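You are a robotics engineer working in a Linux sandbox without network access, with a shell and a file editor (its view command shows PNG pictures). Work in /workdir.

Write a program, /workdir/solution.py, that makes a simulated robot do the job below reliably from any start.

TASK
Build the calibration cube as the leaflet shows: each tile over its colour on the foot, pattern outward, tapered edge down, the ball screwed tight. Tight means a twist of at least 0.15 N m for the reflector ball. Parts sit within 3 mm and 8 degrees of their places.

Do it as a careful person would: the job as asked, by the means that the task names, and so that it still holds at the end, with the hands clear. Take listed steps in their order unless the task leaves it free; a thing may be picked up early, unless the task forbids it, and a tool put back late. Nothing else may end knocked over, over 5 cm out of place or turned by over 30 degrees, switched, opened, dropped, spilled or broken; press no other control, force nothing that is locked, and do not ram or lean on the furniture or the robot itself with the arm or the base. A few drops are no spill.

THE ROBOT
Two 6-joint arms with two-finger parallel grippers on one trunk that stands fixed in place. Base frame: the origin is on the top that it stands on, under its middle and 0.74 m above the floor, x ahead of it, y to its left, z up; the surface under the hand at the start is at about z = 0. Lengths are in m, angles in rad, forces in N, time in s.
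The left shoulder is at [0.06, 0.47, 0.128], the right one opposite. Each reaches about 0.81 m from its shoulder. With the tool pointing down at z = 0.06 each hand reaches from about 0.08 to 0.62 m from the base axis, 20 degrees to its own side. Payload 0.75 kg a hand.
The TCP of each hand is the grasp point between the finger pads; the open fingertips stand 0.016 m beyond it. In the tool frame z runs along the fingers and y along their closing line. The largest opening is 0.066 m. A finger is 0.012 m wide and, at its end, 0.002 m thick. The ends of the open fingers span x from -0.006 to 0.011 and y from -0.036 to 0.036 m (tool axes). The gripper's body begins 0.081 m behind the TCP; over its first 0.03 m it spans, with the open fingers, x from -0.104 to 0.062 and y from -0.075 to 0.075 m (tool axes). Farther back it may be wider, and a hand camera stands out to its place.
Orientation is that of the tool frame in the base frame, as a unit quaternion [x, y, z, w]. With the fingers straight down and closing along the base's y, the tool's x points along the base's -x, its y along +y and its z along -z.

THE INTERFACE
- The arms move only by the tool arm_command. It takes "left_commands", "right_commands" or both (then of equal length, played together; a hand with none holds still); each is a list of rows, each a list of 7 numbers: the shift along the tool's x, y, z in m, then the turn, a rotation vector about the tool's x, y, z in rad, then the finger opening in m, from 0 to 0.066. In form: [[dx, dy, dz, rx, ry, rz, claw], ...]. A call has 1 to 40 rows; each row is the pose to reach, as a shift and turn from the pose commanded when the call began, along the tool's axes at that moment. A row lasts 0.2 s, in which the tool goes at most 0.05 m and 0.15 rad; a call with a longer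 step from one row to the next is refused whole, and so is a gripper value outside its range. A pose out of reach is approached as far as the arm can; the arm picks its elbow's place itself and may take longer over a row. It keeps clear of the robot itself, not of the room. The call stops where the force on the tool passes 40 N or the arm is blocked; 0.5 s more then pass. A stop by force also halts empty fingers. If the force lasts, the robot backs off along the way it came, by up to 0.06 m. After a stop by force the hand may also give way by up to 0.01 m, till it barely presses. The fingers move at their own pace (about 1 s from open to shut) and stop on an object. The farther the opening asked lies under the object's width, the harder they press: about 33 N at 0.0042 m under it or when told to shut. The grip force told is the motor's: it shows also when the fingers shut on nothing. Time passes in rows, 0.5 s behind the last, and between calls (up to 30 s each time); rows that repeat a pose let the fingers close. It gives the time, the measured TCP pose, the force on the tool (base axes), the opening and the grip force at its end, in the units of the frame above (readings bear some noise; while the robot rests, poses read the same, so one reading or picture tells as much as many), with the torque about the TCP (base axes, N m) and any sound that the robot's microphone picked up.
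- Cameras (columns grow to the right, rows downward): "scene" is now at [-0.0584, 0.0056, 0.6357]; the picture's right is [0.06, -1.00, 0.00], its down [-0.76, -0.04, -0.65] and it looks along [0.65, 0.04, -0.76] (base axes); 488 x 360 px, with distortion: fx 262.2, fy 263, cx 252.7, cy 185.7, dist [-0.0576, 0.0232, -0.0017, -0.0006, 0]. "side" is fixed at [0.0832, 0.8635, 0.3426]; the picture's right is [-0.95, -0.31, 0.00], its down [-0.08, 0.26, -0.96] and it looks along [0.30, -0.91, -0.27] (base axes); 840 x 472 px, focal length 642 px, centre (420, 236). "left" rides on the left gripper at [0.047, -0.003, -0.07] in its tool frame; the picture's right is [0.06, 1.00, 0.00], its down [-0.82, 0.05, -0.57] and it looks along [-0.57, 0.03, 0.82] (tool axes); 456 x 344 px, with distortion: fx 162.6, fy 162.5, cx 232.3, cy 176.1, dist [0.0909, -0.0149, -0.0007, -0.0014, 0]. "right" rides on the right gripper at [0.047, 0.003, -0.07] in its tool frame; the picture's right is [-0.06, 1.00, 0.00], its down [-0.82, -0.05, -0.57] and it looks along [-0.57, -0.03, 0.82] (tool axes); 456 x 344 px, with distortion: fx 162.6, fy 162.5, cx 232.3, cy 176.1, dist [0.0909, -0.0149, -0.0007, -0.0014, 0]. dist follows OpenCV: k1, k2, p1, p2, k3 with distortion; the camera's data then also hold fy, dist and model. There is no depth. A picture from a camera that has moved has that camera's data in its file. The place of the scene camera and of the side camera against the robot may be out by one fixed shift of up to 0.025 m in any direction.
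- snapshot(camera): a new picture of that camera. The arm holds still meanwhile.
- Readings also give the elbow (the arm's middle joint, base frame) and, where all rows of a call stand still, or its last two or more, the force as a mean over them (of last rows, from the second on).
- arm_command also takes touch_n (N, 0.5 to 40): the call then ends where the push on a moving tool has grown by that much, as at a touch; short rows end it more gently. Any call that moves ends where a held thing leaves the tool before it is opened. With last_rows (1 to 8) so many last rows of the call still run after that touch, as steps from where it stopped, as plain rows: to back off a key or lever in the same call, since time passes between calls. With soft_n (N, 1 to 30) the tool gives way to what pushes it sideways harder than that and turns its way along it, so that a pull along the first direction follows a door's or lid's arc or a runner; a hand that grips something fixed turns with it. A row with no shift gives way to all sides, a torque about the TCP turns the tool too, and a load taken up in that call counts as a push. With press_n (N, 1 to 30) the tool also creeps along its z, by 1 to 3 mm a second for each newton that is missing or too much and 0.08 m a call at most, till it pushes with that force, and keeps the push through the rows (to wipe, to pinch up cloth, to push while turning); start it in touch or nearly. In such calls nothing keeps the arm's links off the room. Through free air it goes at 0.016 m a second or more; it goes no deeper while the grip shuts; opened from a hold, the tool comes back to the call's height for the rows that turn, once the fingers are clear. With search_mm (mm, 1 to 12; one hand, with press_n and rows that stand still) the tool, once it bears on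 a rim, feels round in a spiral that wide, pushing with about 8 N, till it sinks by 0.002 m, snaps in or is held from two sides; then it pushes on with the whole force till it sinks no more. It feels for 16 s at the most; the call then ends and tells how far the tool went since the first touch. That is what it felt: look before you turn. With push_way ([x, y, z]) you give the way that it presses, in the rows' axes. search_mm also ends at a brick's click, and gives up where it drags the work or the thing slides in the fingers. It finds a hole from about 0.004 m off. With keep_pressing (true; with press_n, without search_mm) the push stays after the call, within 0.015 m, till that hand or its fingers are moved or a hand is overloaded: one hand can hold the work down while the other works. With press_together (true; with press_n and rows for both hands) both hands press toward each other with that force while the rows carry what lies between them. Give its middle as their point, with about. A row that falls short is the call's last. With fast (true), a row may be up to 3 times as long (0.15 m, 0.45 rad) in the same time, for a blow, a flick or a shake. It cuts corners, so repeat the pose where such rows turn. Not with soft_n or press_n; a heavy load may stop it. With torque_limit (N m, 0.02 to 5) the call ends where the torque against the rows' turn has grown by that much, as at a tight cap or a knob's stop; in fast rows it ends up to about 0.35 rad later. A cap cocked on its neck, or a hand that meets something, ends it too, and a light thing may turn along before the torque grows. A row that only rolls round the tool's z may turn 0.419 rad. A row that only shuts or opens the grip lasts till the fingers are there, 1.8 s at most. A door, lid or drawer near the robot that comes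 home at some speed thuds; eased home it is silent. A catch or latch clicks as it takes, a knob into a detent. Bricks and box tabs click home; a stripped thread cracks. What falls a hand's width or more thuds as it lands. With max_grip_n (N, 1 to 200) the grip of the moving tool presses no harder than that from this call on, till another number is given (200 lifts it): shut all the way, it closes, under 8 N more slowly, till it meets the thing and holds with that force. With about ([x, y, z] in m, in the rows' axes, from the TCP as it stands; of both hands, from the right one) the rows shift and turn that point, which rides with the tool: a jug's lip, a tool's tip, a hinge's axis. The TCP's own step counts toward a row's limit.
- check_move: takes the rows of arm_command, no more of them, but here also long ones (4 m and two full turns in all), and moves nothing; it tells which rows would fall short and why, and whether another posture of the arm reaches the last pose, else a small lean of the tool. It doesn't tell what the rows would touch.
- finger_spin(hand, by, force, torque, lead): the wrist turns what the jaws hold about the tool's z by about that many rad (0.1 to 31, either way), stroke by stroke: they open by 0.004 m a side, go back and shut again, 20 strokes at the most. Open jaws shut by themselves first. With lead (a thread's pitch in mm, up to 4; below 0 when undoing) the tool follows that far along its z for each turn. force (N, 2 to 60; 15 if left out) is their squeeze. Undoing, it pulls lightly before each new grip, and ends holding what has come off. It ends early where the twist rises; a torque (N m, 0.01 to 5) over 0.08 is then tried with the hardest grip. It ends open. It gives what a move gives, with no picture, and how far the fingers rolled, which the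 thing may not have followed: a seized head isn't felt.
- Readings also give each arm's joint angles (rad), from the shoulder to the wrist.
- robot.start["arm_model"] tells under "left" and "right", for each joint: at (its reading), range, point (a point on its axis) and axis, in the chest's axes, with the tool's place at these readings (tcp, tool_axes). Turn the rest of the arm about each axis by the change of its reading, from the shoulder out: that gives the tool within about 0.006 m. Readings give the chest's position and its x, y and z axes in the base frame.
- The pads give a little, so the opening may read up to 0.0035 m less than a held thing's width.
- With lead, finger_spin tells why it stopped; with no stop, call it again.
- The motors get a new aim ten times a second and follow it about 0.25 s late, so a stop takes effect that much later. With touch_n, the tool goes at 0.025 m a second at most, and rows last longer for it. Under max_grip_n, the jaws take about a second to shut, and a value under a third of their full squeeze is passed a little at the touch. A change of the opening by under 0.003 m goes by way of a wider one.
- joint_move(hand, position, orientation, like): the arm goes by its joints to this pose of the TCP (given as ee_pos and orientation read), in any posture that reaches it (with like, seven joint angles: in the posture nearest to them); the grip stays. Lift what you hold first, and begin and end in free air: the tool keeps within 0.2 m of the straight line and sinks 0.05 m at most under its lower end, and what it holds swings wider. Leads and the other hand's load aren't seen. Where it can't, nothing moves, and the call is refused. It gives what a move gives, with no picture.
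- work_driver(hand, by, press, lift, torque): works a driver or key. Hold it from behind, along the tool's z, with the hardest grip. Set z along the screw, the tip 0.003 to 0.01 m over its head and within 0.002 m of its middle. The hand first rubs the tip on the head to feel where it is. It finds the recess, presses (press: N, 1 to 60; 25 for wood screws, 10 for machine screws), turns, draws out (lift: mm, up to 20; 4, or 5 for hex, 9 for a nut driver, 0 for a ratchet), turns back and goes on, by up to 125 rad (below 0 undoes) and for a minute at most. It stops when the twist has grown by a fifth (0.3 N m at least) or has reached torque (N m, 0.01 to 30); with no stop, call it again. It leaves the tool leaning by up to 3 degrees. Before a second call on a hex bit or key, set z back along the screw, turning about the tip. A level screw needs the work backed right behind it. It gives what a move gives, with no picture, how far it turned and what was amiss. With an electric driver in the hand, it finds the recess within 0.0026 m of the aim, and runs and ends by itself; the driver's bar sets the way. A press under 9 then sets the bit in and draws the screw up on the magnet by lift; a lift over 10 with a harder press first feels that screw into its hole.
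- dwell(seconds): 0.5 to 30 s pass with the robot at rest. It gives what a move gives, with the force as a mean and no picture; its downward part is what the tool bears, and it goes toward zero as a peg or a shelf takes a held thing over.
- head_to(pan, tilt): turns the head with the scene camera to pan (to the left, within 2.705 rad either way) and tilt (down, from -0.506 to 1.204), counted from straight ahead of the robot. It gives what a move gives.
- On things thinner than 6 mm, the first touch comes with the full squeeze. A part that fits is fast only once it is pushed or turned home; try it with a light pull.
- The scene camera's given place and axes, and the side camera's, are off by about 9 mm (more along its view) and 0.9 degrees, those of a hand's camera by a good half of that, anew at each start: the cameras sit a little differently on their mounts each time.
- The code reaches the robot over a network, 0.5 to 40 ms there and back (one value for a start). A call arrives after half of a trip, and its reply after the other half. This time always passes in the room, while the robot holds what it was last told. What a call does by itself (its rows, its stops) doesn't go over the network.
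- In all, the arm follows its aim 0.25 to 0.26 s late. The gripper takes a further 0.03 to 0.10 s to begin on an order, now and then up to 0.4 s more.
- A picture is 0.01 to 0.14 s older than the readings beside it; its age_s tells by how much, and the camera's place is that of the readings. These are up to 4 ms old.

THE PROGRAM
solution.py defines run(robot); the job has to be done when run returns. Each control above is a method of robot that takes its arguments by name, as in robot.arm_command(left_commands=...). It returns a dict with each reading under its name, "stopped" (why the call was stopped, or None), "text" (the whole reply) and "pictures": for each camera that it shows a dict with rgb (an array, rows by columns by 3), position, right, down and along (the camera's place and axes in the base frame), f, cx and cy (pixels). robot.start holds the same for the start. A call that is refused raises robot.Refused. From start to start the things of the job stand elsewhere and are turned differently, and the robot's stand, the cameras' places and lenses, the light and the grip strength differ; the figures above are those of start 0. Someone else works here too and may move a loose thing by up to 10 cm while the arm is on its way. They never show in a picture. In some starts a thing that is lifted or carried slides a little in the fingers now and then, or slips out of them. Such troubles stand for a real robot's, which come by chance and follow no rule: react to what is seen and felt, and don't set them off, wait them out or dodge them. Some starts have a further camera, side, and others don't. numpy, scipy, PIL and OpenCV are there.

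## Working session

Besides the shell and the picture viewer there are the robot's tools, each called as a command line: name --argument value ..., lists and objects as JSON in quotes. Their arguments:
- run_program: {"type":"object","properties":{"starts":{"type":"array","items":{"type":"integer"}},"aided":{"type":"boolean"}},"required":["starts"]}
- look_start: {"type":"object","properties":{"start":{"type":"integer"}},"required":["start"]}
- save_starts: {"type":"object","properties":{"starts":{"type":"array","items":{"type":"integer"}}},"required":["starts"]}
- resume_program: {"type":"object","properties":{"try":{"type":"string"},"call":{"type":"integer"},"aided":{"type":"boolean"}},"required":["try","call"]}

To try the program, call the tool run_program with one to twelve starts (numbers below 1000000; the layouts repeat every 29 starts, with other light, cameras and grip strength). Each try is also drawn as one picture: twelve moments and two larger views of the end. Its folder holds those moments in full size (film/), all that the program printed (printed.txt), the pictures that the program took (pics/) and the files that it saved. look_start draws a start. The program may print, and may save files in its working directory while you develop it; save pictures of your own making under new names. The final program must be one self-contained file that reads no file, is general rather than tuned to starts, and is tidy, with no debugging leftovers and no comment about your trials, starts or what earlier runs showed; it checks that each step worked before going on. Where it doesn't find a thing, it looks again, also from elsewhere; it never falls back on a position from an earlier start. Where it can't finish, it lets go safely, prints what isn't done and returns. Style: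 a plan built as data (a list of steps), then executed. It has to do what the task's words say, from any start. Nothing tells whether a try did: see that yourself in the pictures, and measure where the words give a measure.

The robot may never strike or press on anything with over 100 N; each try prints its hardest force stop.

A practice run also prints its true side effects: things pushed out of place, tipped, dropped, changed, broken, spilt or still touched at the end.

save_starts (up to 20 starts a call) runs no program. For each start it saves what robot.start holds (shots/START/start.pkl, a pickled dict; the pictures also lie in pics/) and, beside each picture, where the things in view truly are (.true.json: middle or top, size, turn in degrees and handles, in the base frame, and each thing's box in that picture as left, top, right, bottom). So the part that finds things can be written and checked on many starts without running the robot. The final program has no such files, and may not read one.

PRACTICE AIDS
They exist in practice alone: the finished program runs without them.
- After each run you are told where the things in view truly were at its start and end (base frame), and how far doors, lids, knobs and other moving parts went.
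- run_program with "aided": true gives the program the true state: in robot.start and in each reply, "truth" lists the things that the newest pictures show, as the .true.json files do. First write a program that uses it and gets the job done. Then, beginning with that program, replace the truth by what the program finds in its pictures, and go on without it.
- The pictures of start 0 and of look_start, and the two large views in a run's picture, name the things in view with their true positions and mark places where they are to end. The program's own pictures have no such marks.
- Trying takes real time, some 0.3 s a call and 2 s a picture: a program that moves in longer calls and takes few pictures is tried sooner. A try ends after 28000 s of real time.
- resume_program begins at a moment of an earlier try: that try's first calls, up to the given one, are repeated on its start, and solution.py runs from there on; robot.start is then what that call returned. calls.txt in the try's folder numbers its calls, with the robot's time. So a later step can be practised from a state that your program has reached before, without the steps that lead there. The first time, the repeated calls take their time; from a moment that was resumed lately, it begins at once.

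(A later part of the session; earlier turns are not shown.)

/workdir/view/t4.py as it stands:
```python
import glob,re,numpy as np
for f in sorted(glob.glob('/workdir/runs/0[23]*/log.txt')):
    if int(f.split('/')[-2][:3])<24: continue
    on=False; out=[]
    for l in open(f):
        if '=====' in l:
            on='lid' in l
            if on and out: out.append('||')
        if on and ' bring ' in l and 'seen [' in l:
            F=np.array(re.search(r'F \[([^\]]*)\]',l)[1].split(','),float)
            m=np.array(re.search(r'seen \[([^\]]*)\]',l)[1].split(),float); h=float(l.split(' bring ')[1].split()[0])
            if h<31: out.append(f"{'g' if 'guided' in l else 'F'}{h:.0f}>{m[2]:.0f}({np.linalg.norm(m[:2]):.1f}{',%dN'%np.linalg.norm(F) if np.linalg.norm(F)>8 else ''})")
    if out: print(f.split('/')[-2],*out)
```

run_program --starts '[133,64,55,33,39,66]' --aided true

```text
start 133: the program ran to its end; ended at 823 s after 354 calls; force stops 0; side effects: none; picture: runs/040_start133/film.png
truly, at the start (base frame, m): cube frame middle [0.154, 0.083, 0.028], turned -9.0 degrees; red marker tile middle [0.252, -0.345, 0.031], turned -100.0 degrees; green marker tile middle [0.276, -0.215, 0.031], turned -100.0 degrees; blue marker tile middle [0.24, -0.41, 0.031], turned -100.0 degrees; yellow marker tile middle [0.264, -0.28, 0.031], turned -100.0 degrees; cube lid middle [0.295, 0.231, 0.009], turned 155.0 degrees; reflector ball middle [0.357, 0.061, 0.019], turned 3.0 degrees; calibration cube leaflet middle [0.52, 0.036, 0.133], turned -90.0 degrees; target foot middle [0.338, -0.072, 0.069], turned -90.0 degrees; tile holder middle [0.258, -0.312, 0.009], turned -100.0 degrees
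truly, at the end (base frame, m): cube frame middle [0.338, -0.072, 0.088], turned -91.0 degrees; red marker tile middle [0.313, -0.072, 0.091], turned -91.0 degrees; green marker tile middle [0.337, -0.097, 0.091], turned -1.0 degrees; blue marker tile middle [0.363, -0.073, 0.091], turned 89.0 degrees; yellow marker tile middle [0.338, -0.047, 0.091], turned 179.0 degrees; cube lid middle [0.338, -0.072, 0.122], turned 89.0 degrees; reflector ball middle [0.338, -0.072, 0.15], turned -84.0 degrees; tile holder middle [0.255, -0.312, 0.009], turned -101.0 degrees; target foot middle [0.338, -0.072, 0.069], turned -90.0 degrees
The cube is built.

start 64: the program ran to its end; ended at 874 s after 382 calls; force stops 0; side effects: none; picture: runs/040_start64/film.png
truly, at the start (base frame, m): cube frame middle [0.324, 0.305, 0.028], turned -47.0 degrees; red marker tile middle [0.235, -0.228, 0.031], turned -62.0 degrees; green marker tile middle [0.173, -0.112, 0.031], turned -62.0 degrees; blue marker tile middle [0.266, -0.287, 0.031], turned -62.0 degrees; yellow marker tile middle [0.204, -0.17, 0.031], turned -62.0 degrees; cube lid middle [0.362, -0.098, 0.009], turned 160.0 degrees; reflector ball middle [0.223, 0.256, 0.019], turned 61.0 degrees; target foot middle [0.288, 0.078, 0.069], turned -90.0 degrees; tile holder middle [0.22, -0.199, 0.009], turned -62.0 degrees; calibration cube leaflet middle [0.552, 0.076, 0.133], turned -89.0 degrees
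truly, at the end (base frame, m): cube frame middle [0.288, 0.078, 0.088], turned -91.0 degrees; red marker tile middle [0.263, 0.078, 0.091], turned -91.0 degrees; green marker tile middle [0.288, 0.052, 0.091], turned -1.0 degrees; blue marker tile middle [0.313, 0.077, 0.091], turned 89.0 degrees; yellow marker tile middle [0.289, 0.102, 0.091], turned 179.0 degrees; cube lid middle [0.288, 0.078, 0.122], turned -91.0 degrees; reflector ball middle [0.288, 0.078, 0.15], turned 23.0 degrees; tile holder middle [0.216, -0.202, 0.009], turned -62.0 degrees
The cube is built.

start 55: the program ran to its end; ended at 843 s after 370 calls; force stops 0; side effects: none; picture: runs/040_start55/film.png
truly, at the start (base frame, m): cube frame middle [0.349, 0.255, 0.028], turned -129.0 degrees; red marker tile middle [0.326, -0.287, 0.031], turned -75.0 degrees; green marker tile middle [0.292, -0.159, 0.031], turned -75.0 degrees; blue marker tile middle [0.343, -0.351, 0.031], turned -75.0 degrees; yellow marker tile middle [0.309, -0.223, 0.031], turned -75.0 degrees; cube lid middle [0.119, 0.073, 0.009], turned -68.0 degrees; reflector ball middle [0.455, -0.045, 0.019], turned 148.0 degrees; target foot middle [0.338, 0.028, 0.069], turned -90.0 degrees; tile holder middle [0.318, -0.255, 0.009], turned -75.0 degrees; calibration cube leaflet middle [0.598, -0.021, 0.133], turned -88.0 degrees
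truly, at the end (base frame, m): cube frame middle [0.338, 0.028, 0.088], turned -91.0 degrees; red marker tile middle [0.314, 0.029, 0.091], turned -91.0 degrees; green marker tile middle [0.338, 0.003, 0.091], turned -1.0 degrees; blue marker tile middle [0.364, 0.028, 0.091], turned 89.0 degrees; yellow marker tile middle [0.339, 0.053, 0.091], turned 179.0 degrees; cube lid middle [0.338, 0.027, 0.122], turned -92.0 degrees; reflector ball middle [0.338, 0.028, 0.15], turned 107.0 degrees; tile holder middle [0.311, -0.257, 0.009], turned -75.0 degrees
The cube is built.

start 33: the program ran to its end; ended at 845 s after 384 calls; force stops 0; side effects: none; picture: runs/040_start33/film.png
truly, at the start (base frame, m): cube frame middle [0.302, 0.106, 0.028], turned -167.0 degrees; red marker tile middle [0.295, -0.336, 0.031], turned -95.0 degrees; green marker tile middle [0.307, -0.205, 0.031], turned -95.0 degrees; blue marker tile middle [0.289, -0.402, 0.031], turned -95.0 degrees; yellow marker tile middle [0.301, -0.271, 0.031], turned -95.0 degrees; cube lid middle [0.173, 0.195, 0.009], turned -41.0 degrees; reflector ball middle [0.365, 0.226, 0.019], turned 111.0 degrees; tile holder middle [0.298, -0.303, 0.009], turned -95.0 degrees; target foot middle [0.338, -0.072, 0.069], turned -90.0 degrees; calibration cube leaflet middle [0.593, 0.02, 0.133], turned -91.0 degrees
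truly, at the end (base frame, m): cube frame middle [0.338, -0.072, 0.088], turned 178.0 degrees; red marker tile middle [0.313, -0.071, 0.091], turned -91.0 degrees; green marker tile middle [0.337, -0.097, 0.091], turned -2.0 degrees; blue marker tile middle [0.363, -0.072, 0.091], turned 89.0 degrees; yellow marker tile middle [0.339, -0.046, 0.091], turned 178.0 degrees; cube lid middle [0.338, -0.072, 0.122], turned -91.0 degrees; reflector ball middle [0.338, -0.072, 0.15], turned 137.0 degrees; tile holder middle [0.291, -0.303, 0.009], turned -95.0 degrees; target foot middle [0.338, -0.072, 0.069], turned -90.0 degrees
Could not slide the green tile in: the green tile is not over its seat.
The cube is built.

start 39: the program ran to its end; ended at 821 s after 365 calls; force stops 0; side effects: none; picture: runs/040_start39/film.png
truly, at the start (base frame, m): cube frame middle [0.237, 0.116, 0.028], turned -131.0 degrees; red marker tile middle [0.221, -0.363, 0.031], turned -77.0 degrees; green marker tile middle [0.191, -0.234, 0.031], turned -77.0 degrees; blue marker tile middle [0.236, -0.427, 0.031], turned -77.0 degrees; yellow marker tile middle [0.206, -0.298, 0.031], turned -77.0 degrees; cube lid middle [0.197, 0.232, 0.009], turned 3.0 degrees; reflector ball middle [0.349, 0.2, 0.019], turned 107.0 degrees; target foot middle [0.288, -0.072, 0.069], turned -90.0 degrees; calibration cube leaflet middle [0.528, -0.106, 0.133], turned -98.0 degrees; tile holder middle [0.214, -0.33, 0.009], turned -77.0 degrees
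truly, at the end (base frame, m): cube frame middle [0.288, -0.072, 0.088], turned -180.0 degrees; red marker tile middle [0.262, -0.072, 0.091], turned -90.0 degrees; green marker tile middle [0.287, -0.098, 0.091], turned 0.0 degrees; blue marker tile middle [0.313, -0.072, 0.091], turned 90.0 degrees; yellow marker tile middle [0.287, -0.047, 0.091], turned -180.0 degrees; cube lid middle [0.288, -0.072, 0.122], turned 90.0 degrees; reflector ball middle [0.288, -0.072, 0.15], turned 153.0 degrees; tile holder middle [0.207, -0.332, 0.009], turned -77.0 degrees; calibration cube leaflet middle [0.528, -0.106, 0.133], turned -98.0 degrees; target foot middle [0.288, -0.072, 0.069], turned -90.0 degrees
The cube is built.

start 66: the program ran to its end; ended at 834 s after 361 calls; force stops 0; side effects: none; picture: runs/040_start66/film.png
truly, at the start (base frame, m): cube frame middle [0.197, 0.056, 0.028], turned 105.0 degrees; red marker tile middle [0.301, -0.293, 0.031], turned -62.0 degrees; green marker tile middle [0.239, -0.176, 0.031], turned -62.0 degrees; blue marker tile middle [0.332, -0.351, 0.031], turned -62.0 degrees; yellow marker tile middle [0.27, -0.234, 0.031], turned -62.0 degrees; cube lid middle [0.444, 0.203, 0.009], turned 108.0 degrees; reflector ball middle [0.372, 0.226, 0.019], turned -113.0 degrees; tile holder middle [0.286, -0.263, 0.009], turned -62.0 degrees; target foot middle [0.338, -0.022, 0.069], turned -90.0 degrees; calibration cube leaflet middle [0.557, -0.11, 0.133], turned -101.0 degrees
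truly, at the end (base frame, m): cube frame middle [0.338, -0.023, 0.088], turned 92.0 degrees; red marker tile middle [0.313, -0.024, 0.091], turned -88.0 degrees; green marker tile middle [0.338, -0.048, 0.091], turned 2.0 degrees; blue marker tile middle [0.362, -0.022, 0.091], turned 92.0 degrees; yellow marker tile middle [0.337, 0.003, 0.091], turned -178.0 degrees; cube lid middle [0.337, -0.022, 0.122], turned 3.0 degrees; reflector ball middle [0.338, -0.022, 0.15], turned 156.0 degrees; tile holder middle [0.28, -0.267, 0.009], turned -62.0 degrees; calibration cube leaflet middle [0.557, -0.11, 0.133], turned -101.0 degrees
The cube is built.
```

```bash
cd /workdir; cp -r src src_v040; sed -i "s/on='lid' in l/on='the lid' in l/; s/0\[23\]\*/04*/" view/t4.py; python3 view/t4.py; awk '/===== 2/{f=1} /===== 3/{f=0} f' runs/040_start33/log.txt | grep -vE "measure|settle" | cut -c1-190 | head -70
```

```text
040_start133 g22>26(1.1) g19>23(1.3) g16>18(3.4) g12>5(1.3) g-2>4(1.5,12N) g-3>1(1.0)
040_start33 g22>22(1.1) g15>19(1.0) g12>18(0.5) g11>14(0.4) g7>11(1.0) g4>8(0.7) g1>5(0.1) g-2>3(0.4) g-3>2(0.8) g-3>3(0.2) g-3>0(0.8)
040_start39 g22>24(0.4) g17>18(0.7) g11>15(0.5) g8>11(0.1) g4>6(0.4) g-1>-0(0.4)
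040_start55 g21>19(0.4) g12>11(0.5) g4>6(0.7) g-1>3(0.0) g-3>0(0.6)
040_start64 g22>23(0.3) g16>19(1.6) g12>15(1.2) g8>10(1.1) g3>7(1.0) g0>4(1.2) g-2>2(1.1) g-3>-0(0.8)
040_start66 g22>28(2.0) g20>20(1.1) g13>15(0.9) g8>10(0.7) g3>6(0.4) g-1>4(0.4) g-3>3(0.4) g-3>1(0.4)
[  52   158] ===== 2 slide the green tile in
[  52   158]   choose green tile right  cost 0 [  -4.    0.   44. -180.    0.    0.] lean 0 slant 0
[  53   162]   travel right [ 48.   4. 107.  -0.  69.  49.]
[  54   162]      fit s022 48/54 [-0.  0.  0.  0.  0. -0.]
[  54   162]      fit s022 32/38 [ 0.1  0.  -0.1  0.  -0.1  0. ]
[  54   162]   way_round [0. 0. 0. 0. 0. 0.]
[  60   176]   take green tile F [-1.5, -1.6, 1.3] Mz -0.02 w 42.2
[  61   180]       TRUTH green marker tile [0.305, -0.206, 0.049] yaw -95.0 tilt 1
[  62   182]       TRUTH green marker tile [0.303, -0.208, 0.074] yaw -95.0 tilt 2
[  63   182]   check_hold True [  -3.6    0.    43.9 -180.     0.     0.2]
[  64   187]       TRUTH green marker tile [0.338, -0.098, 0.168] yaw -1.0 tilt 0
[  64   187]   travel right [ 54.  22.  68.  -0.  89. -37.]
[  65   187]      fit s026 193/193 212/212 77/77 [-1.1 -0.2 -0.4 -0.3 -0.2  0.1] [ 0.   0.1  0.4  0.2 -0.  -1.2] [-0.4  0.  -0.2 -0.  -0.5 -0. ]
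[  66   191]       TRUTH green marker tile [0.337, -0.098, 0.155] yaw -1.0 tilt 1
[  67   191]      fit s027 199/199 209/209 85/90 [-0.1 -0.5  0.  -0.3 -0.1 -0. ] [ 0.   0.2  0.1  0.  -0.1 -1.5] [ 0.  -0.  -0.1  0.   0.   0. ]
[  67   191]   bring 68.0  seen [-0.7 -1.3 63.7 -0.6  0.3  0.4] F [-2.7, -2.6, -2.0] Mz -0.01 w 42.2
[  68   195]       TRUTH green marker tile [0.338, -0.097, 0.143] yaw -2.0 tilt 0
[  69   195]      fit s028 205/205 208/208 108/108 [ 0.2 -0.6  0.2 -0.  -0.   0.1] [-0.   0.2  0.1  0.1 -0.2 -1.4] [ 0.   0.  -0.   0.1  0.   0. ]
[  69   195]   bring 55.0  seen [ 0.3 -0.3 52.  -0.3  0.2 -0.3] F [1.1, 0.9, -0.5] Mz -0.03 w 42.2
[  70   199]       TRUTH green marker tile [0.339, -0.095, 0.141] yaw -1.0 tilt 1
[  71   199]      fit s029 211/211 207/207 108/108 [-0.2 -0.3 -0.  -0.2  0.  -0.1] [ 0.1  0.2  0.4  0.3 -0.1 -1.3] [-0.  -0.   0.  -0.1 -0.  -0.1]
[  71   199]   bring 45.0 guided seen [ 1.5  2.  50.1  0.2 -0.2 -0.2] F [2.3, 4.2, 7.0] Mz -0.02 w 42.2
[  72   204]       TRUTH cube frame [0.339, -0.075, 0.09] yaw 179.0 tilt 7
[  72   204]       TRUTH green marker tile [0.342, -0.1, 0.139] yaw -2.0 tilt 1
[  73   204]      fit s030 204/207 207/210 58/105 [-0.1 -0.  -0.3 -0.   0.1  0. ] [-0.1  0.1  0.1  0.   0.2 -1.1] [-0. -0.  0.  0.  0.  0.]
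[  73   204]      fit s030 204/207 208/211 59/108 [-0.   0.1 -0.3  0.   0.1  0. ] [-0.   0.1 -0.  -0.1  0.1 -1. ] [-0. -0.  0.  0.  0.  0.]
[  73   204]   bring 43.1 guided seen [ 4.2 -3.4 48.2  0.9 -0.9 -0.8] F [1.8, -0.2, 3.8] Mz 0.01 w 42.2
[  75   209]      fit s031 203/207 208/210 59/107 [-0.1 -0.3 -0.2 -0.1 -0.1 -0.1] [-0.1  0.1 -0.2 -0.1  0.1 -0.5] [ 0.  0. -0.  0.  0. -0.]
[  75   209]      fit s031 203/207 209/211 60/106 [-0.2 -0.4 -0.2 -0.1 -0.  -0.1] [-0.   0.2 -0.2  0.1  0.  -0.5] [ 0.  0. -0.  0.  0.  0.]
[  75   209]   bring 41.2 guided seen [ 4.  -3.2 48.5  0.4 -0.6 -1.2] F [0.3, -2.1, 4.9] Mz 0.0 w 42.2
[  77   213]      fit s032 203/208 210/210 55/102 [ 0.6  0.   0.1  0.  -0.1  0.2] [ 0.1  0.1 -0.4 -0.1  0.1 -0.9] [ 0.  -0.   0.  -0.   0.1  0. ]
[  77   213]      fit s032 204/208 207/207 58/108 [ 0.7  0.3  0.1  0.1 -0.1  0.2] [-0.   0.  -0.4 -0.1  0.4 -0.8] [ 0.  -0.   0.  -0.   0.1  0. ]
[  77   213]   TROUBLE in bring the green tile is not over its seat
[  77   213] recover
[  79   219]       TRUTH cube frame [0.338, -0.072, 0.088] yaw 178.0 tilt 0
[  79   219]       TRUTH green marker tile [0.342, -0.1, 0.187] yaw -2.0 tilt 1
[  79   219] ===== 2 slide the green tile in
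[  80   219]   check_hold True [  -3.3   -0.    43.7 -180.    -0.    -0.3]
[  81   220]       TRUTH green marker tile [0.34, -0.098, 0.176] yaw -1.0 tilt 1
[  81   220]   travel right [ 54.  22.  68.  -0.  89. -37.]
[  82   220]      fit s034 200/200 216/216 78/78 [-0.2 -0.6  0.2 -0.   0.  -0. ] [ 0.   0.1  0.3  0.1 -0.  -1.6] [ 0.   0.  -0.   0.1  0.  -0. ]
[  83   224]       TRUTH green marker tile [0.339, -0.097, 0.159] yaw -2.0 tilt 0
[  84   224]      fit s035 203/203 200/200 79/79 [-0.1  0.1 -0.1 -0.2  0.  -0. ] [ 0.   0.1  0.3  0.1 -0.  -1.6] [-0. -0.  0.  0. -0.  0.]
[  84   224]   bring 68.0  seen [ 1.3  0.2 68.3  0.  -0.  -0.1] F [-1.0, -1.4, -1.4] Mz 0.01 w 42.2
[  85   228]       TRUTH green marker tile [0.337, -0.096, 0.145] yaw -2.0 tilt 0
[  86   228]      fit s036 206/206 203/203 103/103 [-0.   0.   0.1  0.   0.1 -0.1] [-0.   0.1  0.3  0.  -0.2 -1.6] [-0.   0.   0.   0.  -0.   0.1]
[  86   228]   bring 55.0  seen [-0.1  0.4 53.6  0.1  0.1 -0.3] F [1.0, 1.9, 0.4] Mz 0.0 w 42.2
[  87   232]       TRUTH green marker tile [0.336, -0.097, 0.139] yaw -2.0 tilt 0
[  88   232]      fit s037 205/205 205/205 111/112 [-0.1  0.   0.2 -0.1 -0.   0. ] [ 0.   0.1  0.1  0.  -0.1 -1.8] [ 0.   0.  -0.1 -0.   0.  -0. ]
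[  88   232]   bring 46.0 guided seen [-0.8 -0.3 48.3 -0.1  0.   0.1] F [-1.4, -2.7, -1.4] Mz 0.0 w 42.2
[  89   237]       TRUTH green marker tile [0.337, -0.097, 0.136] yaw -2.0 tilt 0
[  90   237]      fit s038 207/207 202/203 119/119 [-0.1 -0.4 -0.3 -0.  -0.  -0.1] [ 0.  -0.   0.2 -0.1  0.  -1.9] [ 0.  -0.  -0.   0.1  0.   0. ]
[  90   237]   bring 41.3 guided seen [ 0.3 -0.3 44.5  0.  -0.2 -0.2] F [-2.3, -3.5, -1.5] Mz 0.03 w 42.2
[  91   241]       TRUTH green marker tile [0.337, -0.097, 0.132] yaw -2.0 tilt 0
[  92   241]      fit s039 212/212 197/199 128/129 [-0.1  0.3  0.2 -0.1  0.1  0. ] [-0.  -0.   0.2 -0.1  0.1 -2. ] [-0.  0.  0. -0. -0. -0.]
[  92   241]   bring 37.5 guided seen [ 0.3 -0.2 41.1  0.2 -0.3  0. ] F [0.3, -0.9, -0.2] Mz -0.02 w 42.2
[  93   245]       TRUTH green marker tile [0.337, -0.096, 0.128] yaw -2.0 tilt 0
[  94   245]      fit s040 215/215 195/196 133/134 [-0.1 -0.4  0.1 -0.  -0.1 -0. ] [ 0.  -0.1  0.4 -0.4  0.1 -2. ] [-0.   0.   0.  -0.1  0.  -0. ]
[  94   245]   bring 34.1 guided seen [ 0.1  0.7 36.7  0.5 -0.4  0.1] F [-1.1, -1.1, -0.9] Mz 0.01 w 42.2
[  95   250]       TRUTH green marker tile [0.338, -0.097, 0.125] yaw -2.0 tilt 0
[  96   250]      fit s041 216/217 199/199 136/141 [ 0.1  0.1 -0.2 -0.1  0.1 -0.1] [ 0.   0.1  0.3 -0.1  0.1 -2. ] [ 0. -0. -0.  0.  0.  0.]
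[  96   250]   bring 29.7 guided seen [ 0.5  0.3 33.9  0.2 -0.3 -0. ] F [-2.0, -2.1, -0.5] Mz 0.0 w 42.2
[  98   254]      fit s042 218/218 189/189 141/141 [-0.1 -0.1  0.1  0.   0.1  0. ] [ 0.1 -0.1  0.1 -0.1  0.  -1.7] [-0. -0.  0. -0. -0. -0.]
[  98   254]   bring 28.4 guided seen [-0.  -0.4 32.3  0.1 -0.1 -0.3] F [1.1, 1.5, 0.9] Mz -0.03 w 42.2
[  99   255]       TRUTH green marker tile [0.337, -0.097, 0.091] yaw -2.0 tilt 0
[ 102   264]   travel right [ 28.  13.  80.  30.  86. -94.]
[ 103   264]      fit s043 192/192 50/52 113/113 [2.2 1.3 0.3 0.  0.5 0.1] [ 0.   0.2  0.1  0.2  0.3 -1.6] [ 0.4 -0.2  0.5  0.   0.1 -0. ]
[ 103   264]   standing_out 0.0
[ 103   264]   is_seated green tile True
```

```bash
cd /workdir; cat src/[1-9]*.py > solution.py; python3 -m py_compile solution.py; python3 -m pyflakes solution.py 2>&1 | head; cat src/25_search.py; awk 'length>140' solution.py | wc -l; grep -n "print(\|open(" solution.py
```

```text
python3.13: No module named pyflakes
# ---------------------------------------------------------------- searching a whole picture

TONES = np.array([[1, 0, -1], [0.6, -1.2, 0.6], [0.2, 0.2, 0.2]], np.float32).T


def wood_of(picture):
    """The colour that the table has in this picture."""
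    rgb = picture.rgb[::4, ::4][picture.valid[::4, ::4]]
    red, green, blue = rgb.T
    wooden = (red > 70) & (green < red) & (green > 0.7 * red) & (blue < 0.85 * green) & (blue > 0.45 * green)
    return np.median(rgb[wooden], axis=0) if wooden.any() else np.array(PAINT["wood"], np.float32)


def unlikeness(picture, scenes, corners):
    """By how much the hues and shades of each scene differ from the picture's, within the outline of some points."""
    ring = cv2.convexHull(picture.project(corners).clip(0, 1000).astype(np.int32))
    left, top, width, height = cv2.boundingRect(ring)
    pixels = np.stack(np.meshgrid(np.arange(left - 3, left + width + 3), np.arange(top - 3, top + height + 3)), -1)
    inside = cv2.fillConvexPoly(np.zeros(pixels.shape[:2], np.uint8), ring - pixels[0, 0].astype(np.int32), 1) > 0

    def features(rgb):
        light = rgb[inside].sum(1, keepdims=True) + 30
        return np.c_[rgb[inside] / light @ TONES[:, :2], 0.5 * light / light.mean()]

    seen = features(picture.paints(pixels))
    drawn = (np.nan_to_num(cast(scene, picture.rays(pixels).reshape(-1, 3))[1], nan=100) for scene in scenes)
    return np.array([norm(features(cv2.GaussianBlur(colour.reshape(*inside.shape, 3), (0, 0), 1.5)) - seen)
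                     for colour in drawn]) / np.sqrt(inside.sum())


def discount(picture, model, T):
    """Leaves out of all searching where a model, posed in the camera, shows as it should."""
    corners = picture.project(carry(T, np.vstack([solid.corners for solid in model])))
    (left, top), (right, bottom) = np.clip([corners.min(0), corners.max(0)], 0, picture.valid.shape[::-1]).astype(int)
    pixels = np.stack(np.meshgrid(np.arange(left, right), np.arange(top, bottom)), -1)
    if not pixels.size:
        return
    depth, drawn = cast([(model, T)], picture.rays(pixels).reshape(-1, 3))
    seen = picture.paints(pixels)
    drawn, near = drawn.reshape(seen.shape), np.ones((7, 7))
    low, high = cv2.erode(np.nan_to_num(drawn, nan=0), near), cv2.dilate(np.nan_to_num(drawn, nan=255), near)
    shade = np.clip(seen.sum(2) / high.sum(2), 0.6, 1)[..., None]
    usual = ((seen > shade * low - 30) & (seen < shade * high + 45)).all(2)
    picture.open[top:bottom, left:right] *= ~(usual & np.isfinite(depth).reshape(usual.shape))


def match(picture, camera, model, poses, reach):
    """Slides renderings of a model over the table, up to `reach` from each pose; gives (likeness, pose) of each."""
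    eye, view, wood = camera[:3, 3], inv(camera), np.array(PAINT["wood"], np.float32)
    corners = np.vstack([solid.corners for solid in model if solid.paint])
    size = np.ptp(corners, axis=0).max()
    cell, anchor = size / 28, carry(poses[0], (corners.min(0) + corners.max(0)) / 2)
    ways = np.array([carry(T, corners) for T in poses]) - eye
    if ways[..., 2].max() > -0.02 or norm(anchor - eye) > 2.6 * (eye[2] - anchor[2]):
        return []
    shadow = eye + ways * (anchor[2] - eye[2]) / ways[..., 2:] - anchor
    half, slide = int(np.abs(shadow).max() / cell) + 4, int(reach / cell) + 1
    ticks = np.arange(-half - slide, half + slide + 1) * cell
    rays = carry(view, anchor + np.stack(np.broadcast_arrays(ticks[:, None], ticks, 0.0), -1))
    pixels = picture.project(rays)
    shown = cv2.remap(picture.open, pixels.astype(np.float32), None, cv2.INTER_NEAREST)[..., None]
    seen = cv2.GaussianBlur(((picture.paints(pixels) - wood) * shown).astype(np.float32) @ TONES, (0, 0), 0.8)
    energy = (seen ** 2).sum(2)
    if (energy > 50 ** 2).sum() < 20:
        return []
    rays = rays[slide:-slide, slide:-slide]
    blur = np.hypot(0.8, 1.6 * norm(anchor - eye) / picture.f / cell)
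    found = []
    for T in poses:
        colour = cast([(model, view @ T)], (rays / rays[..., 2:]).reshape(-1, 3))[1].reshape(rays.shape).astype(np.float32)
        drawn = np.nan_to_num(colour - wood) @ TONES
        around = cv2.dilate(drawn.any(2).astype(np.float32), np.ones((7, 7))) * ~np.isnan(colour[..., 0])
        drawn = cv2.GaussianBlur(drawn, (0, 0), blur)
        likeness = 2 * cv2.matchTemplate(seen, drawn, cv2.TM_CCORR) / (
            (drawn ** 2).sum() + cv2.matchTemplate(energy, around, cv2.TM_CCORR) + 1)
        x, y = np.unravel_index(likeness.argmax(), likeness.shape)
        found.append((float(likeness[x, y]), shift((x - slide) * cell, (y - slide) * cell) @ T))
    return found


def search(picture, camera, model, rests, period, centre, reach, allowed=lambda T: True):
    """Where a model lies on the table within `reach` of a place: (likeness, pose), the likeliest first."""
    count = int(reach / (0.125 * camera[2, 3])) + 1
    ticks = (2 * np.arange(count) + 1 - count) * reach / count
    middle = np.mean([solid.middle for solid in model], axis=0)
    found = []
    for x, y, rest in product(ticks + centre[0], ticks + centre[1], rests):
        rest = shift(*-carry(rest, middle)[:2]) @ rest
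        poses = [shift(x, y) @ turn(z=yaw) @ rest for yaw in np.arange(0, period - DEG, 18 * DEG)]
        found += sorted(match(picture, camera, model, poses, reach / count), key=lambda f: -f[0])[:2]
    kept = []
    for _, T in sorted((f for f in found if allowed(f[1])), key=lambda f: -f[0])[:8]:
        at = shift(*carry(T, middle))
        poses = [at @ turn(z=yaw * DEG) @ inv(at) @ T for yaw in (0, -4, 4, -8, 8, -12, 12)]
        likeness, T = max(match(picture, camera, model, poses, 0.012), key=lambda f: f[0], default=(0, T))
        if not any(is_near(T, other, 10, 15) for _, other in kept):
            kept.append((likeness, T))
    return sorted(kept, key=lambda f: -f[0])
1
1745:                print(f"Could not {title}: {trouble}.")
1749:            print("Not done:", "; ".join(entry[0] for entry in PLAN[done:]))
1751:    print("The cube is built.")
```

run_program --starts '[136,137,139,140,141,142]'

```text
start 136: the program ran to its end; ended at 800 s after 349 calls; force stops 0; side effects: none; picture: runs/041_start136/film.png
truly, at the start (base frame, m): cube frame middle [0.321, 0.227, 0.028], turned 168.0 degrees; red marker tile middle [0.429, -0.265, 0.031], turned -94.0 degrees; green marker tile middle [0.438, -0.133, 0.031], turned -94.0 degrees; blue marker tile middle [0.424, -0.331, 0.031], turned -94.0 degrees; yellow marker tile middle [0.433, -0.199, 0.031], turned -94.0 degrees; cube lid middle [0.141, 0.057, 0.009], turned 17.0 degrees; reflector ball middle [0.396, 0.218, 0.019], turned 120.0 degrees; target foot middle [0.338, 0.028, 0.069], turned -90.0 degrees; tile holder middle [0.431, -0.232, 0.009], turned -94.0 degrees; calibration cube leaflet middle [0.601, 0.02, 0.133], turned -89.0 degrees
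truly, at the end (base frame, m): cube frame middle [0.338, 0.028, 0.088], turned -180.0 degrees; red marker tile middle [0.313, 0.028, 0.091], turned -90.0 degrees; green marker tile middle [0.339, 0.003, 0.091], turned 0.0 degrees; blue marker tile middle [0.363, 0.029, 0.091], turned 91.0 degrees; yellow marker tile middle [0.338, 0.053, 0.091], turned -179.0 degrees; cube lid middle [0.338, 0.029, 0.122], turned 1.0 degrees; reflector ball middle [0.338, 0.028, 0.15], turned 3.0 degrees; tile holder middle [0.426, -0.232, 0.009], turned -93.0 degrees
The cube is built.

start 137: the program ran to its end; ended at 811 s after 348 calls; force stops 0; side effects: none; picture: runs/041_start137/film.png
truly, at the start (base frame, m): cube frame middle [0.324, 0.217, 0.028], turned -170.0 degrees; red marker tile middle [0.181, -0.274, 0.031], turned -62.0 degrees; green marker tile middle [0.119, -0.158, 0.031], turned -62.0 degrees; blue marker tile middle [0.212, -0.333, 0.031], turned -62.0 degrees; yellow marker tile middle [0.15, -0.216, 0.031], turned -62.0 degrees; cube lid middle [0.152, 0.196, 0.009], turned -173.0 degrees; reflector ball middle [0.232, 0.087, 0.019], turned -163.0 degrees; calibration cube leaflet middle [0.436, -0.066, 0.133], turned -85.0 degrees; target foot middle [0.188, -0.022, 0.069], turned -90.0 degrees; tile holder middle [0.166, -0.245, 0.009], turned -62.0 degrees
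truly, at the end (base frame, m): cube frame middle [0.188, -0.022, 0.088], turned 180.0 degrees; red marker tile middle [0.163, -0.022, 0.091], turned -90.0 degrees; green marker tile middle [0.188, -0.047, 0.091], turned 0.0 degrees; blue marker tile middle [0.213, -0.022, 0.091], turned 90.0 degrees; yellow marker tile middle [0.188, 0.003, 0.091], turned 180.0 degrees; cube lid middle [0.188, -0.022, 0.122], turned -90.0 degrees; reflector ball middle [0.188, -0.022, 0.15], turned -108.0 degrees; tile holder middle [0.162, -0.248, 0.009], turned -62.0 degrees; calibration cube leaflet middle [0.436, -0.066, 0.133], turned -85.0 degrees
The cube is built.

start 139: the program ran to its end; ended at 748 s after 342 calls; force stops 0; side effects: none; picture: runs/041_start139/film.png
truly, at the start (base frame, m): cube frame middle [0.373, 0.129, 0.028], turned 142.0 degrees; red marker tile middle [0.408, -0.393, 0.031], turned -80.0 degrees; green marker tile middle [0.384, -0.263, 0.031], turned -80.0 degrees; blue marker tile middle [0.42, -0.458, 0.031], turned -80.0 degrees; yellow marker tile middle [0.396, -0.328, 0.031], turned -80.0 degrees; cube lid middle [0.262, -0.213, 0.009], turned -138.0 degrees; reflector ball middle [0.176, -0.017, 0.019], turned 33.0 degrees; target foot middle [0.338, -0.072, 0.069], turned -90.0 degrees; tile holder middle [0.402, -0.36, 0.009], turned -80.0 degrees; calibration cube leaflet middle [0.582, -0.113, 0.133], turned -91.0 degrees
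truly, at the end (base frame, m): cube frame middle [0.338, -0.072, 0.088], turned -177.0 degrees; red marker tile middle [0.313, -0.073, 0.091], turned -87.0 degrees; green marker tile middle [0.34, -0.097, 0.091], turned 3.0 degrees; blue marker tile middle [0.363, -0.071, 0.091], turned 92.0 degrees; yellow marker tile middle [0.337, -0.047, 0.091], turned -177.0 degrees; cube lid middle [0.338, -0.072, 0.122], turned 93.0 degrees; reflector ball middle [0.338, -0.072, 0.15], turned -163.0 degrees; tile holder middle [0.392, -0.362, 0.009], turned -79.0 degrees; target foot middle [0.338, -0.072, 0.069], turned -90.0 degrees; calibration cube leaflet middle [0.582, -0.113, 0.133], turned -91.0 degrees
The cube is built.

start 140: the program ran to its end; ended at 812 s after 363 calls; force stops 0; side effects: none; picture: runs/041_start140/film.png
truly, at the start (base frame, m): cube frame middle [0.104, -0.041, 0.028], turned -96.0 degrees; red marker tile middle [0.319, -0.27, 0.031], turned -112.0 degrees; green marker tile middle [0.369, -0.148, 0.031], turned -112.0 degrees; blue marker tile middle [0.294, -0.331, 0.031], turned -112.0 degrees; yellow marker tile middle [0.344, -0.209, 0.031], turned -112.0 degrees; cube lid middle [0.448, 0.237, 0.009], turned 97.0 degrees; reflector ball middle [0.268, 0.092, 0.019], turned 135.0 degrees; target foot middle [0.288, -0.022, 0.069], turned -90.0 degrees; calibration cube leaflet middle [0.526, -0.051, 0.133], turned -91.0 degrees; tile holder middle [0.332, -0.239, 0.009], turned -112.0 degrees
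truly, at the end (base frame, m): cube frame middle [0.288, -0.022, 0.088], turned 180.0 degrees; red marker tile middle [0.264, -0.022, 0.091], turned -90.0 degrees; green marker tile middle [0.289, -0.047, 0.091], turned 0.0 degrees; blue marker tile middle [0.313, -0.022, 0.091], turned 90.0 degrees; yellow marker tile middle [0.289, 0.003, 0.091], turned 180.0 degrees; cube lid middle [0.288, -0.022, 0.122], turned 91.0 degrees; reflector ball middle [0.288, -0.022, 0.15], turned 131.0 degrees; tile holder middle [0.329, -0.238, 0.009], turned -112.0 degrees; calibration cube leaflet middle [0.526, -0.051, 0.133], turned -91.0 degrees
The cube is built.

start 141: the program ran to its end; ended at 779 s after 346 calls; force stops 0; side effects: none; picture: runs/041_start141/film.png
truly, at the start (base frame, m): cube frame middle [0.151, 0.19, 0.028], turned -176.0 degrees; red marker tile middle [0.247, -0.3, 0.031], turned -108.0 degrees; green marker tile middle [0.289, -0.174, 0.031], turned -108.0 degrees; blue marker tile middle [0.226, -0.362, 0.031], turned -108.0 degrees; yellow marker tile middle [0.268, -0.237, 0.031], turned -108.0 degrees; cube lid middle [0.28, 0.408, 0.009], turned -15.0 degrees; reflector ball middle [0.322, 0.133, 0.019], turned -171.0 degrees; calibration cube leaflet middle [0.478, -0.013, 0.133], turned -86.0 degrees; tile holder middle [0.258, -0.268, 0.009], turned -108.0 degrees; target foot middle [0.238, 0.028, 0.069], turned -90.0 degrees
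truly, at the end (base frame, m): cube frame middle [0.238, 0.028, 0.088], turned -89.0 degrees; red marker tile middle [0.213, 0.028, 0.091], turned -89.0 degrees; green marker tile middle [0.239, 0.003, 0.091], turned 1.0 degrees; blue marker tile middle [0.263, 0.029, 0.091], turned 91.0 degrees; yellow marker tile middle [0.238, 0.053, 0.091], turned -179.0 degrees; cube lid middle [0.238, 0.028, 0.122], turned -89.0 degrees; reflector ball middle [0.238, 0.028, 0.15], turned 149.0 degrees; tile holder middle [0.255, -0.268, 0.009], turned -108.0 degrees
The cube is built.

start 142: the program ran to its end; ended at 872 s after 388 calls; force stops 0; side effects: none; picture: runs/041_start142/film.png
truly, at the start (base frame, m): cube frame middle [0.349, 0.255, 0.028], turned -129.0 degrees; red marker tile middle [0.326, -0.287, 0.031], turned -75.0 degrees; green marker tile middle [0.292, -0.159, 0.031], turned -75.0 degrees; blue marker tile middle [0.343, -0.351, 0.031], turned -75.0 degrees; yellow marker tile middle [0.309, -0.223, 0.031], turned -75.0 degrees; cube lid middle [0.119, 0.073, 0.009], turned -68.0 degrees; reflector ball middle [0.455, -0.045, 0.019], turned 148.0 degrees; target foot middle [0.338, 0.028, 0.069], turned -90.0 degrees; tile holder middle [0.318, -0.255, 0.009], turned -75.0 degrees; calibration cube leaflet middle [0.598, -0.021, 0.133], turned -88.0 degrees
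truly, at the end (base frame, m): cube frame middle [0.338, 0.029, 0.088], turned -88.0 degrees; red marker tile middle [0.312, 0.028, 0.091], turned -88.0 degrees; green marker tile middle [0.338, 0.004, 0.091], turned 2.0 degrees; blue marker tile middle [0.363, 0.03, 0.091], turned 92.0 degrees; yellow marker tile middle [0.337, 0.054, 0.091], turned -178.0 degrees; cube lid middle [0.337, 0.029, 0.122], turned -88.0 degrees; reflector ball middle [0.338, 0.029, 0.15], turned 114.0 degrees; tile holder middle [0.312, -0.257, 0.009], turned -74.0 degrees
The cube is built.
```

View /workdir/runs/041_start139/film.png

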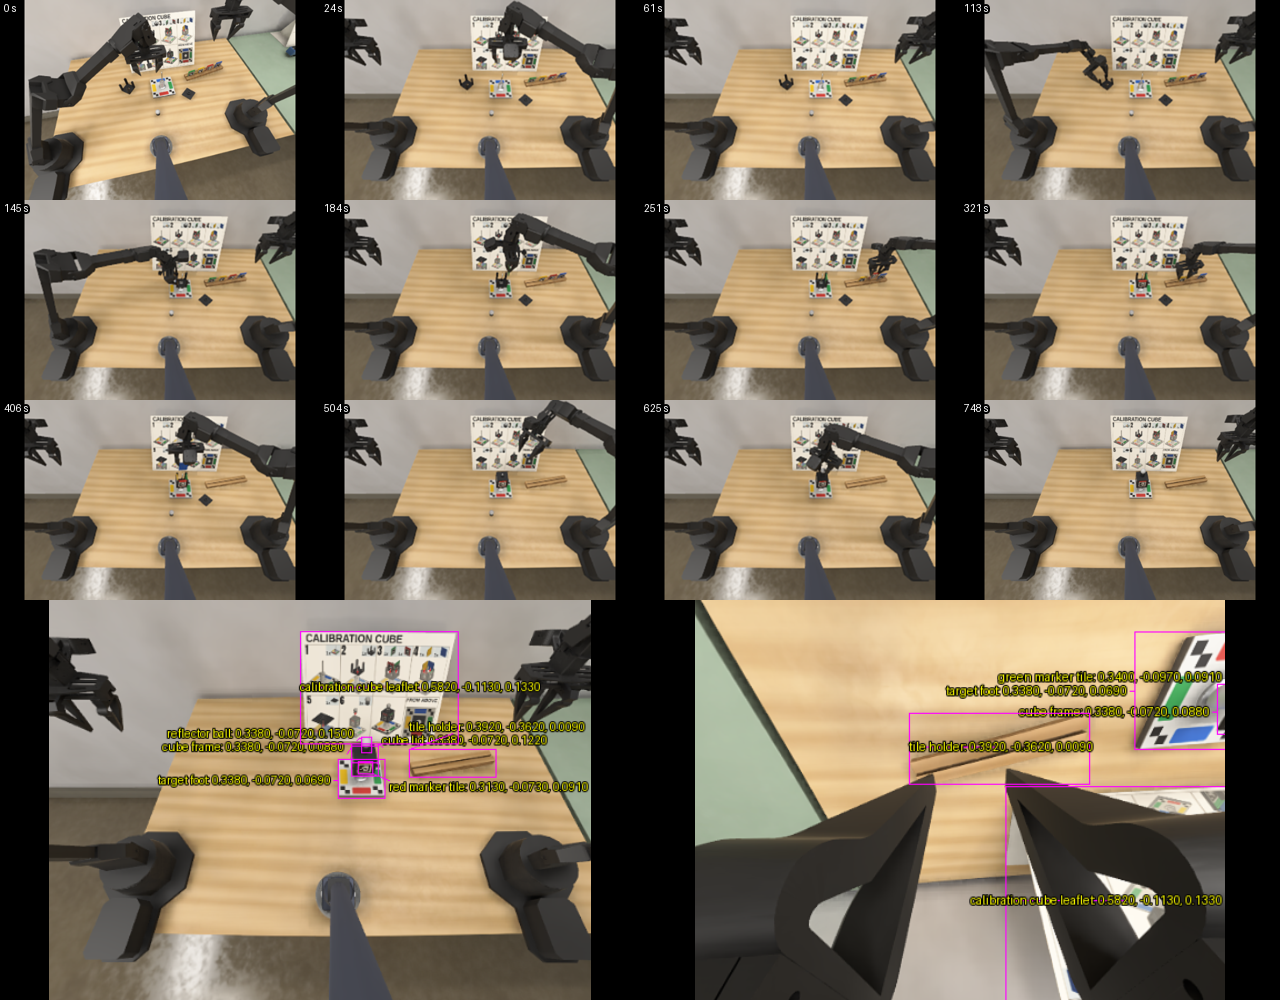

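```bash
cd /workdir; awk 'length>140 {print FILENAME": "FNR": "length}' src/*.py; ls runs/041_start139; tail -5 runs/041_start139/calls.txt | cut -c1-300
```

```text
src/60_world.py: 125: 141
calls.txt
film
film.png
pics
printed.txt
solution.py
338 739.3 s arm_command
339 743.2 s arm_command
340 744.8 s arm_command
341 744.8 s snapshot
342 748.2 s arm_command
```

run_program --starts '[143,144,145,146,147,148]'

```text
start 143: the program ran to its end; ended at 896 s after 386 calls; force stops 0; side effects: none; picture: runs/042_start143/film.png
truly, at the start (base frame, m): cube frame middle [0.366, 0.316, 0.028], turned -97.0 degrees; red marker tile middle [0.315, -0.297, 0.031], turned -95.0 degrees; green marker tile middle [0.325, -0.165, 0.031], turned -95.0 degrees; blue marker tile middle [0.31, -0.363, 0.031], turned -95.0 degrees; yellow marker tile middle [0.32, -0.231, 0.031], turned -95.0 degrees; cube lid middle [0.171, 0.017, 0.009], turned 146.0 degrees; reflector ball middle [0.254, 0.194, 0.019], turned 39.0 degrees; target foot middle [0.338, 0.028, 0.069], turned -90.0 degrees; tile holder middle [0.318, -0.264, 0.009], turned -95.0 degrees; calibration cube leaflet middle [0.563, -0.037, 0.133], turned -81.0 degrees
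truly, at the end (base frame, m): cube frame middle [0.339, 0.029, 0.088], turned -88.0 degrees; red marker tile middle [0.314, 0.028, 0.091], turned -88.0 degrees; green marker tile middle [0.34, 0.004, 0.091], turned 2.0 degrees; blue marker tile middle [0.364, 0.03, 0.091], turned 92.0 degrees; yellow marker tile middle [0.338, 0.054, 0.091], turned -179.0 degrees; cube lid middle [0.338, 0.029, 0.122], turned 93.0 degrees; reflector ball middle [0.338, 0.029, 0.15], turned 47.0 degrees; tile holder middle [0.312, -0.264, 0.009], turned -95.0 degrees
Could not put the lid on: the lid is no longer before the fingers.
The cube is built.

start 144: the program ran to its end; ended at 780 s after 353 calls; force stops 0; side effects: none; picture: runs/042_start144/film.png
truly, at the start (base frame, m): cube frame middle [0.146, 0.072, 0.028], turned 143.0 degrees; red marker tile middle [0.227, -0.236, 0.031], turned -79.0 degrees; green marker tile middle [0.201, -0.107, 0.031], turned -79.0 degrees; blue marker tile middle [0.24, -0.301, 0.031], turned -79.0 degrees; yellow marker tile middle [0.214, -0.172, 0.031], turned -79.0 degrees; cube lid middle [0.25, 0.243, 0.009], turned -54.0 degrees; reflector ball middle [0.392, 0.371, 0.019], turned -78.0 degrees; target foot middle [0.288, 0.078, 0.069], turned -90.0 degrees; calibration cube leaflet middle [0.514, 0.102, 0.133], turned -83.0 degrees; tile holder middle [0.22, -0.204, 0.009], turned -79.0 degrees
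truly, at the end (base frame, m): cube frame middle [0.289, 0.078, 0.088], turned 89.0 degrees; red marker tile middle [0.264, 0.078, 0.091], turned -91.0 degrees; green marker tile middle [0.288, 0.053, 0.091], turned -1.0 degrees; blue marker tile middle [0.314, 0.077, 0.091], turned 89.0 degrees; yellow marker tile middle [0.289, 0.103, 0.091], turned 179.0 degrees; cube lid middle [0.288, 0.077, 0.122], turned -90.0 degrees; reflector ball middle [0.288, 0.078, 0.15], turned -103.0 degrees; tile holder middle [0.216, -0.205, 0.009], turned -78.0 degrees
The cube is built.

start 145: the program ran to its end; ended at 773 s after 351 calls; force stops 0; side effects: none; picture: runs/042_start145/film.png
truly, at the start (base frame, m): cube frame middle [0.41, 0.25, 0.028], turned 109.0 degrees; red marker tile middle [0.232, -0.238, 0.031], turned -118.0 degrees; green marker tile middle [0.293, -0.122, 0.031], turned -118.0 degrees; blue marker tile middle [0.201, -0.297, 0.031], turned -118.0 degrees; yellow marker tile middle [0.262, -0.18, 0.031], turned -118.0 degrees; cube lid middle [0.192, 0.252, 0.009], turned 110.0 degrees; reflector ball middle [0.294, 0.402, 0.019], turned 178.0 degrees; calibration cube leaflet middle [0.528, -0.037, 0.133], turned -97.0 degrees; target foot middle [0.288, 0.078, 0.069], turned -90.0 degrees; tile holder middle [0.247, -0.209, 0.009], turned -118.0 degrees
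truly, at the end (base frame, m): cube frame middle [0.288, 0.078, 0.088], turned 92.0 degrees; red marker tile middle [0.263, 0.077, 0.091], turned -88.0 degrees; green marker tile middle [0.289, 0.053, 0.091], turned 2.0 degrees; blue marker tile middle [0.313, 0.078, 0.091], turned 92.0 degrees; yellow marker tile middle [0.288, 0.103, 0.091], turned -178.0 degrees; cube lid middle [0.288, 0.078, 0.122], turned 92.0 degrees; reflector ball middle [0.288, 0.078, 0.15], turned 149.0 degrees; tile holder middle [0.246, -0.209, 0.009], turned -118.0 degrees
The cube is built.

start 146: the program ran to its end; ended at 799 s after 351 calls; force stops 0; side effects: none; picture: runs/042_start146/film.png
truly, at the start (base frame, m): cube frame middle [0.342, 0.166, 0.028], turned 143.0 degrees; red marker tile middle [0.239, -0.374, 0.031], turned -75.0 degrees; green marker tile middle [0.204, -0.247, 0.031], turned -75.0 degrees; blue marker tile middle [0.257, -0.437, 0.031], turned -75.0 degrees; yellow marker tile middle [0.222, -0.31, 0.031], turned -75.0 degrees; cube lid middle [0.221, 0.302, 0.009], turned -93.0 degrees; reflector ball middle [0.159, 0.123, 0.019], turned 57.0 degrees; target foot middle [0.238, -0.072, 0.069], turned -90.0 degrees; calibration cube leaflet middle [0.5, -0.126, 0.133], turned -90.0 degrees; tile holder middle [0.23, -0.342, 0.009], turned -75.0 degrees
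truly, at the end (base frame, m): cube frame middle [0.238, -0.072, 0.088], turned 0.0 degrees; red marker tile middle [0.213, -0.073, 0.091], turned -90.0 degrees; green marker tile middle [0.237, -0.097, 0.091], turned 0.0 degrees; blue marker tile middle [0.262, -0.073, 0.091], turned 90.0 degrees; yellow marker tile middle [0.237, -0.048, 0.091], turned 180.0 degrees; cube lid middle [0.238, -0.072, 0.122], turned 180.0 degrees; reflector ball middle [0.238, -0.072, 0.15], turned 43.0 degrees; tile holder middle [0.225, -0.344, 0.009], turned -75.0 degrees; calibration cube leaflet middle [0.5, -0.126, 0.133], turned -90.0 degrees; target foot middle [0.238, -0.072, 0.069], turned -90.0 degrees
Could not put the lid on: the lid is no longer before the fingers.
The cube is built.

start 147: the program ran to its end; ended at 819 s after 377 calls; force stops 1, the hardest at 40 N; side effects: none; picture: runs/042_start147/film.png
truly, at the start (base frame, m): cube frame middle [0.203, 0.13, 0.028], turned -122.0 degrees; red marker tile middle [0.211, -0.316, 0.031], turned -71.0 degrees; green marker tile middle [0.168, -0.191, 0.031], turned -71.0 degrees; blue marker tile middle [0.232, -0.379, 0.031], turned -71.0 degrees; yellow marker tile middle [0.19, -0.254, 0.031], turned -71.0 degrees; cube lid middle [0.308, 0.211, 0.009], turned -124.0 degrees; reflector ball middle [0.063, 0.215, 0.019], turned -106.0 degrees; calibration cube leaflet middle [0.489, -0.147, 0.133], turned -90.0 degrees; target foot middle [0.238, -0.022, 0.069], turned -90.0 degrees; tile holder middle [0.2, -0.285, 0.009], turned -71.0 degrees
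truly, at the end (base frame, m): cube frame middle [0.239, -0.021, 0.088], turned -90.0 degrees; red marker tile middle [0.214, -0.021, 0.091], turned -90.0 degrees; green marker tile middle [0.239, -0.046, 0.091], turned 0.0 degrees; blue marker tile middle [0.264, -0.021, 0.091], turned 90.0 degrees; yellow marker tile middle [0.238, 0.004, 0.091], turned -180.0 degrees; cube lid middle [0.238, -0.021, 0.122], turned -90.0 degrees; reflector ball middle [0.238, -0.021, 0.15], turned -38.0 degrees; tile holder middle [0.194, -0.288, 0.009], turned -71.0 degrees; calibration cube leaflet middle [0.489, -0.147, 0.133], turned -90.0 degrees
Could not set the ball on the rod: the left arm was stopped in row 6 (left hand): the force on the tool passed its limit at 40 N (the readings are from after the stop); the commanded pose is now the measured one.
The cube is built.

start 148: the program ran to its end; ended at 1121 s after 455 calls; force stops 0; side effects: none; picture: runs/042_start148/film.png
truly, at the start (base frame, m): cube frame middle [0.243, 0.256, 0.028], turned -70.0 degrees; red marker tile middle [0.233, -0.397, 0.031], turned -116.0 degrees; green marker tile middle [0.291, -0.278, 0.031], turned -116.0 degrees; blue marker tile middle [0.204, -0.456, 0.031], turned -116.0 degrees; yellow marker tile middle [0.262, -0.337, 0.031], turned -116.0 degrees; cube lid middle [0.363, 0.046, 0.009], turned 1.0 degrees; reflector ball middle [0.313, 0.197, 0.019], turned -164.0 degrees; target foot middle [0.288, -0.072, 0.069], turned -90.0 degrees; tile holder middle [0.248, -0.367, 0.009], turned -116.0 degrees; calibration cube leaflet middle [0.548, -0.083, 0.133], turned -89.0 degrees
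truly, at the end (base frame, m): cube frame middle [0.287, -0.07, 0.088], turned -180.0 degrees; red marker tile middle [0.262, -0.071, 0.091], turned -90.0 degrees; green marker tile middle [0.287, -0.095, 0.091], turned 0.0 degrees; blue marker tile middle [0.312, -0.07, 0.091], turned 90.0 degrees; yellow marker tile middle [0.287, -0.045, 0.091], turned -180.0 degrees; cube lid middle [0.287, -0.071, 0.122], turned 2.0 degrees; reflector ball middle [0.164, 0.081, 0.012], turned 119.0 degrees; tile holder middle [0.242, -0.367, 0.009], turned -116.0 degrees; target foot middle [0.287, -0.071, 0.069], turned -90.0 degrees; calibration cube leaflet middle [0.548, -0.083, 0.133], turned -89.0 degrees
Could not set the ball on the rod: the ball is not seen in its seat.
Could not set the ball on the rod: the foot is not to be seen.
Could not set the ball on the rod: the ball is not seen in its seat.
Could not set the ball on the rod: the ball does not go in.
Could not set the ball on the rod: the ball does not go in.
Could not set the ball on the rod: the ball has to be taken anew.
Not done: set the ball on the rod; screw the ball tight; take the hands away
```

```bash
cd /workdir; diff <(cat src/[1-9]*.py) solution.py && echo same; cp -r src src_v042; cp solution.py view/solution_v042.py; ls runs/042_start148/pics | tail -62 | tr '\n' ' '; ls runs/042_start148/film; wc -l runs/042_start148/calls.txt
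```

```text
same
433_left.json 433_left.png 435_left.json 435_left.png 437_left.json 437_left.png 439_left.json 439_left.png 441_left.json 441_left.png 443_left.json 443_left.png 445_left.json 445_left.png 447_left.json 447_left.png 449_left.json 449_left.png 452_left.json 452_left.png 454_left.json 454_left.png 456_left.json 456_left.png 458_left.json 458_left.png 460_left.json 460_left.png 462_left.json 462_left.png 464_left.json 464_left.png 466_left.json 466_left.png 468_left.json 468_left.png 470_left.json 470_left.png 472_left.json 472_left.png 474_left.json 474_left.png 477_left.json 477_left.png 479_left.json 479_left.png 481_left.json 481_left.png 483_left.json 483_left.png 485_left.json 485_left.png 487_left.json 487_left.png 489_left.json 489_left.png 491_left.json 491_left.png 493_left.json 493_left.png 495_left.json 495_left.png 00_0s.png
01_38s.png
02_94s.png
03_137s.png
04_199s.png
05_273s.png
06_391s.png
07_547s.png
08_735s.png
09_848s.png
10_993s.png
11_1121s.png
455 runs/042_start148/calls.txt
```

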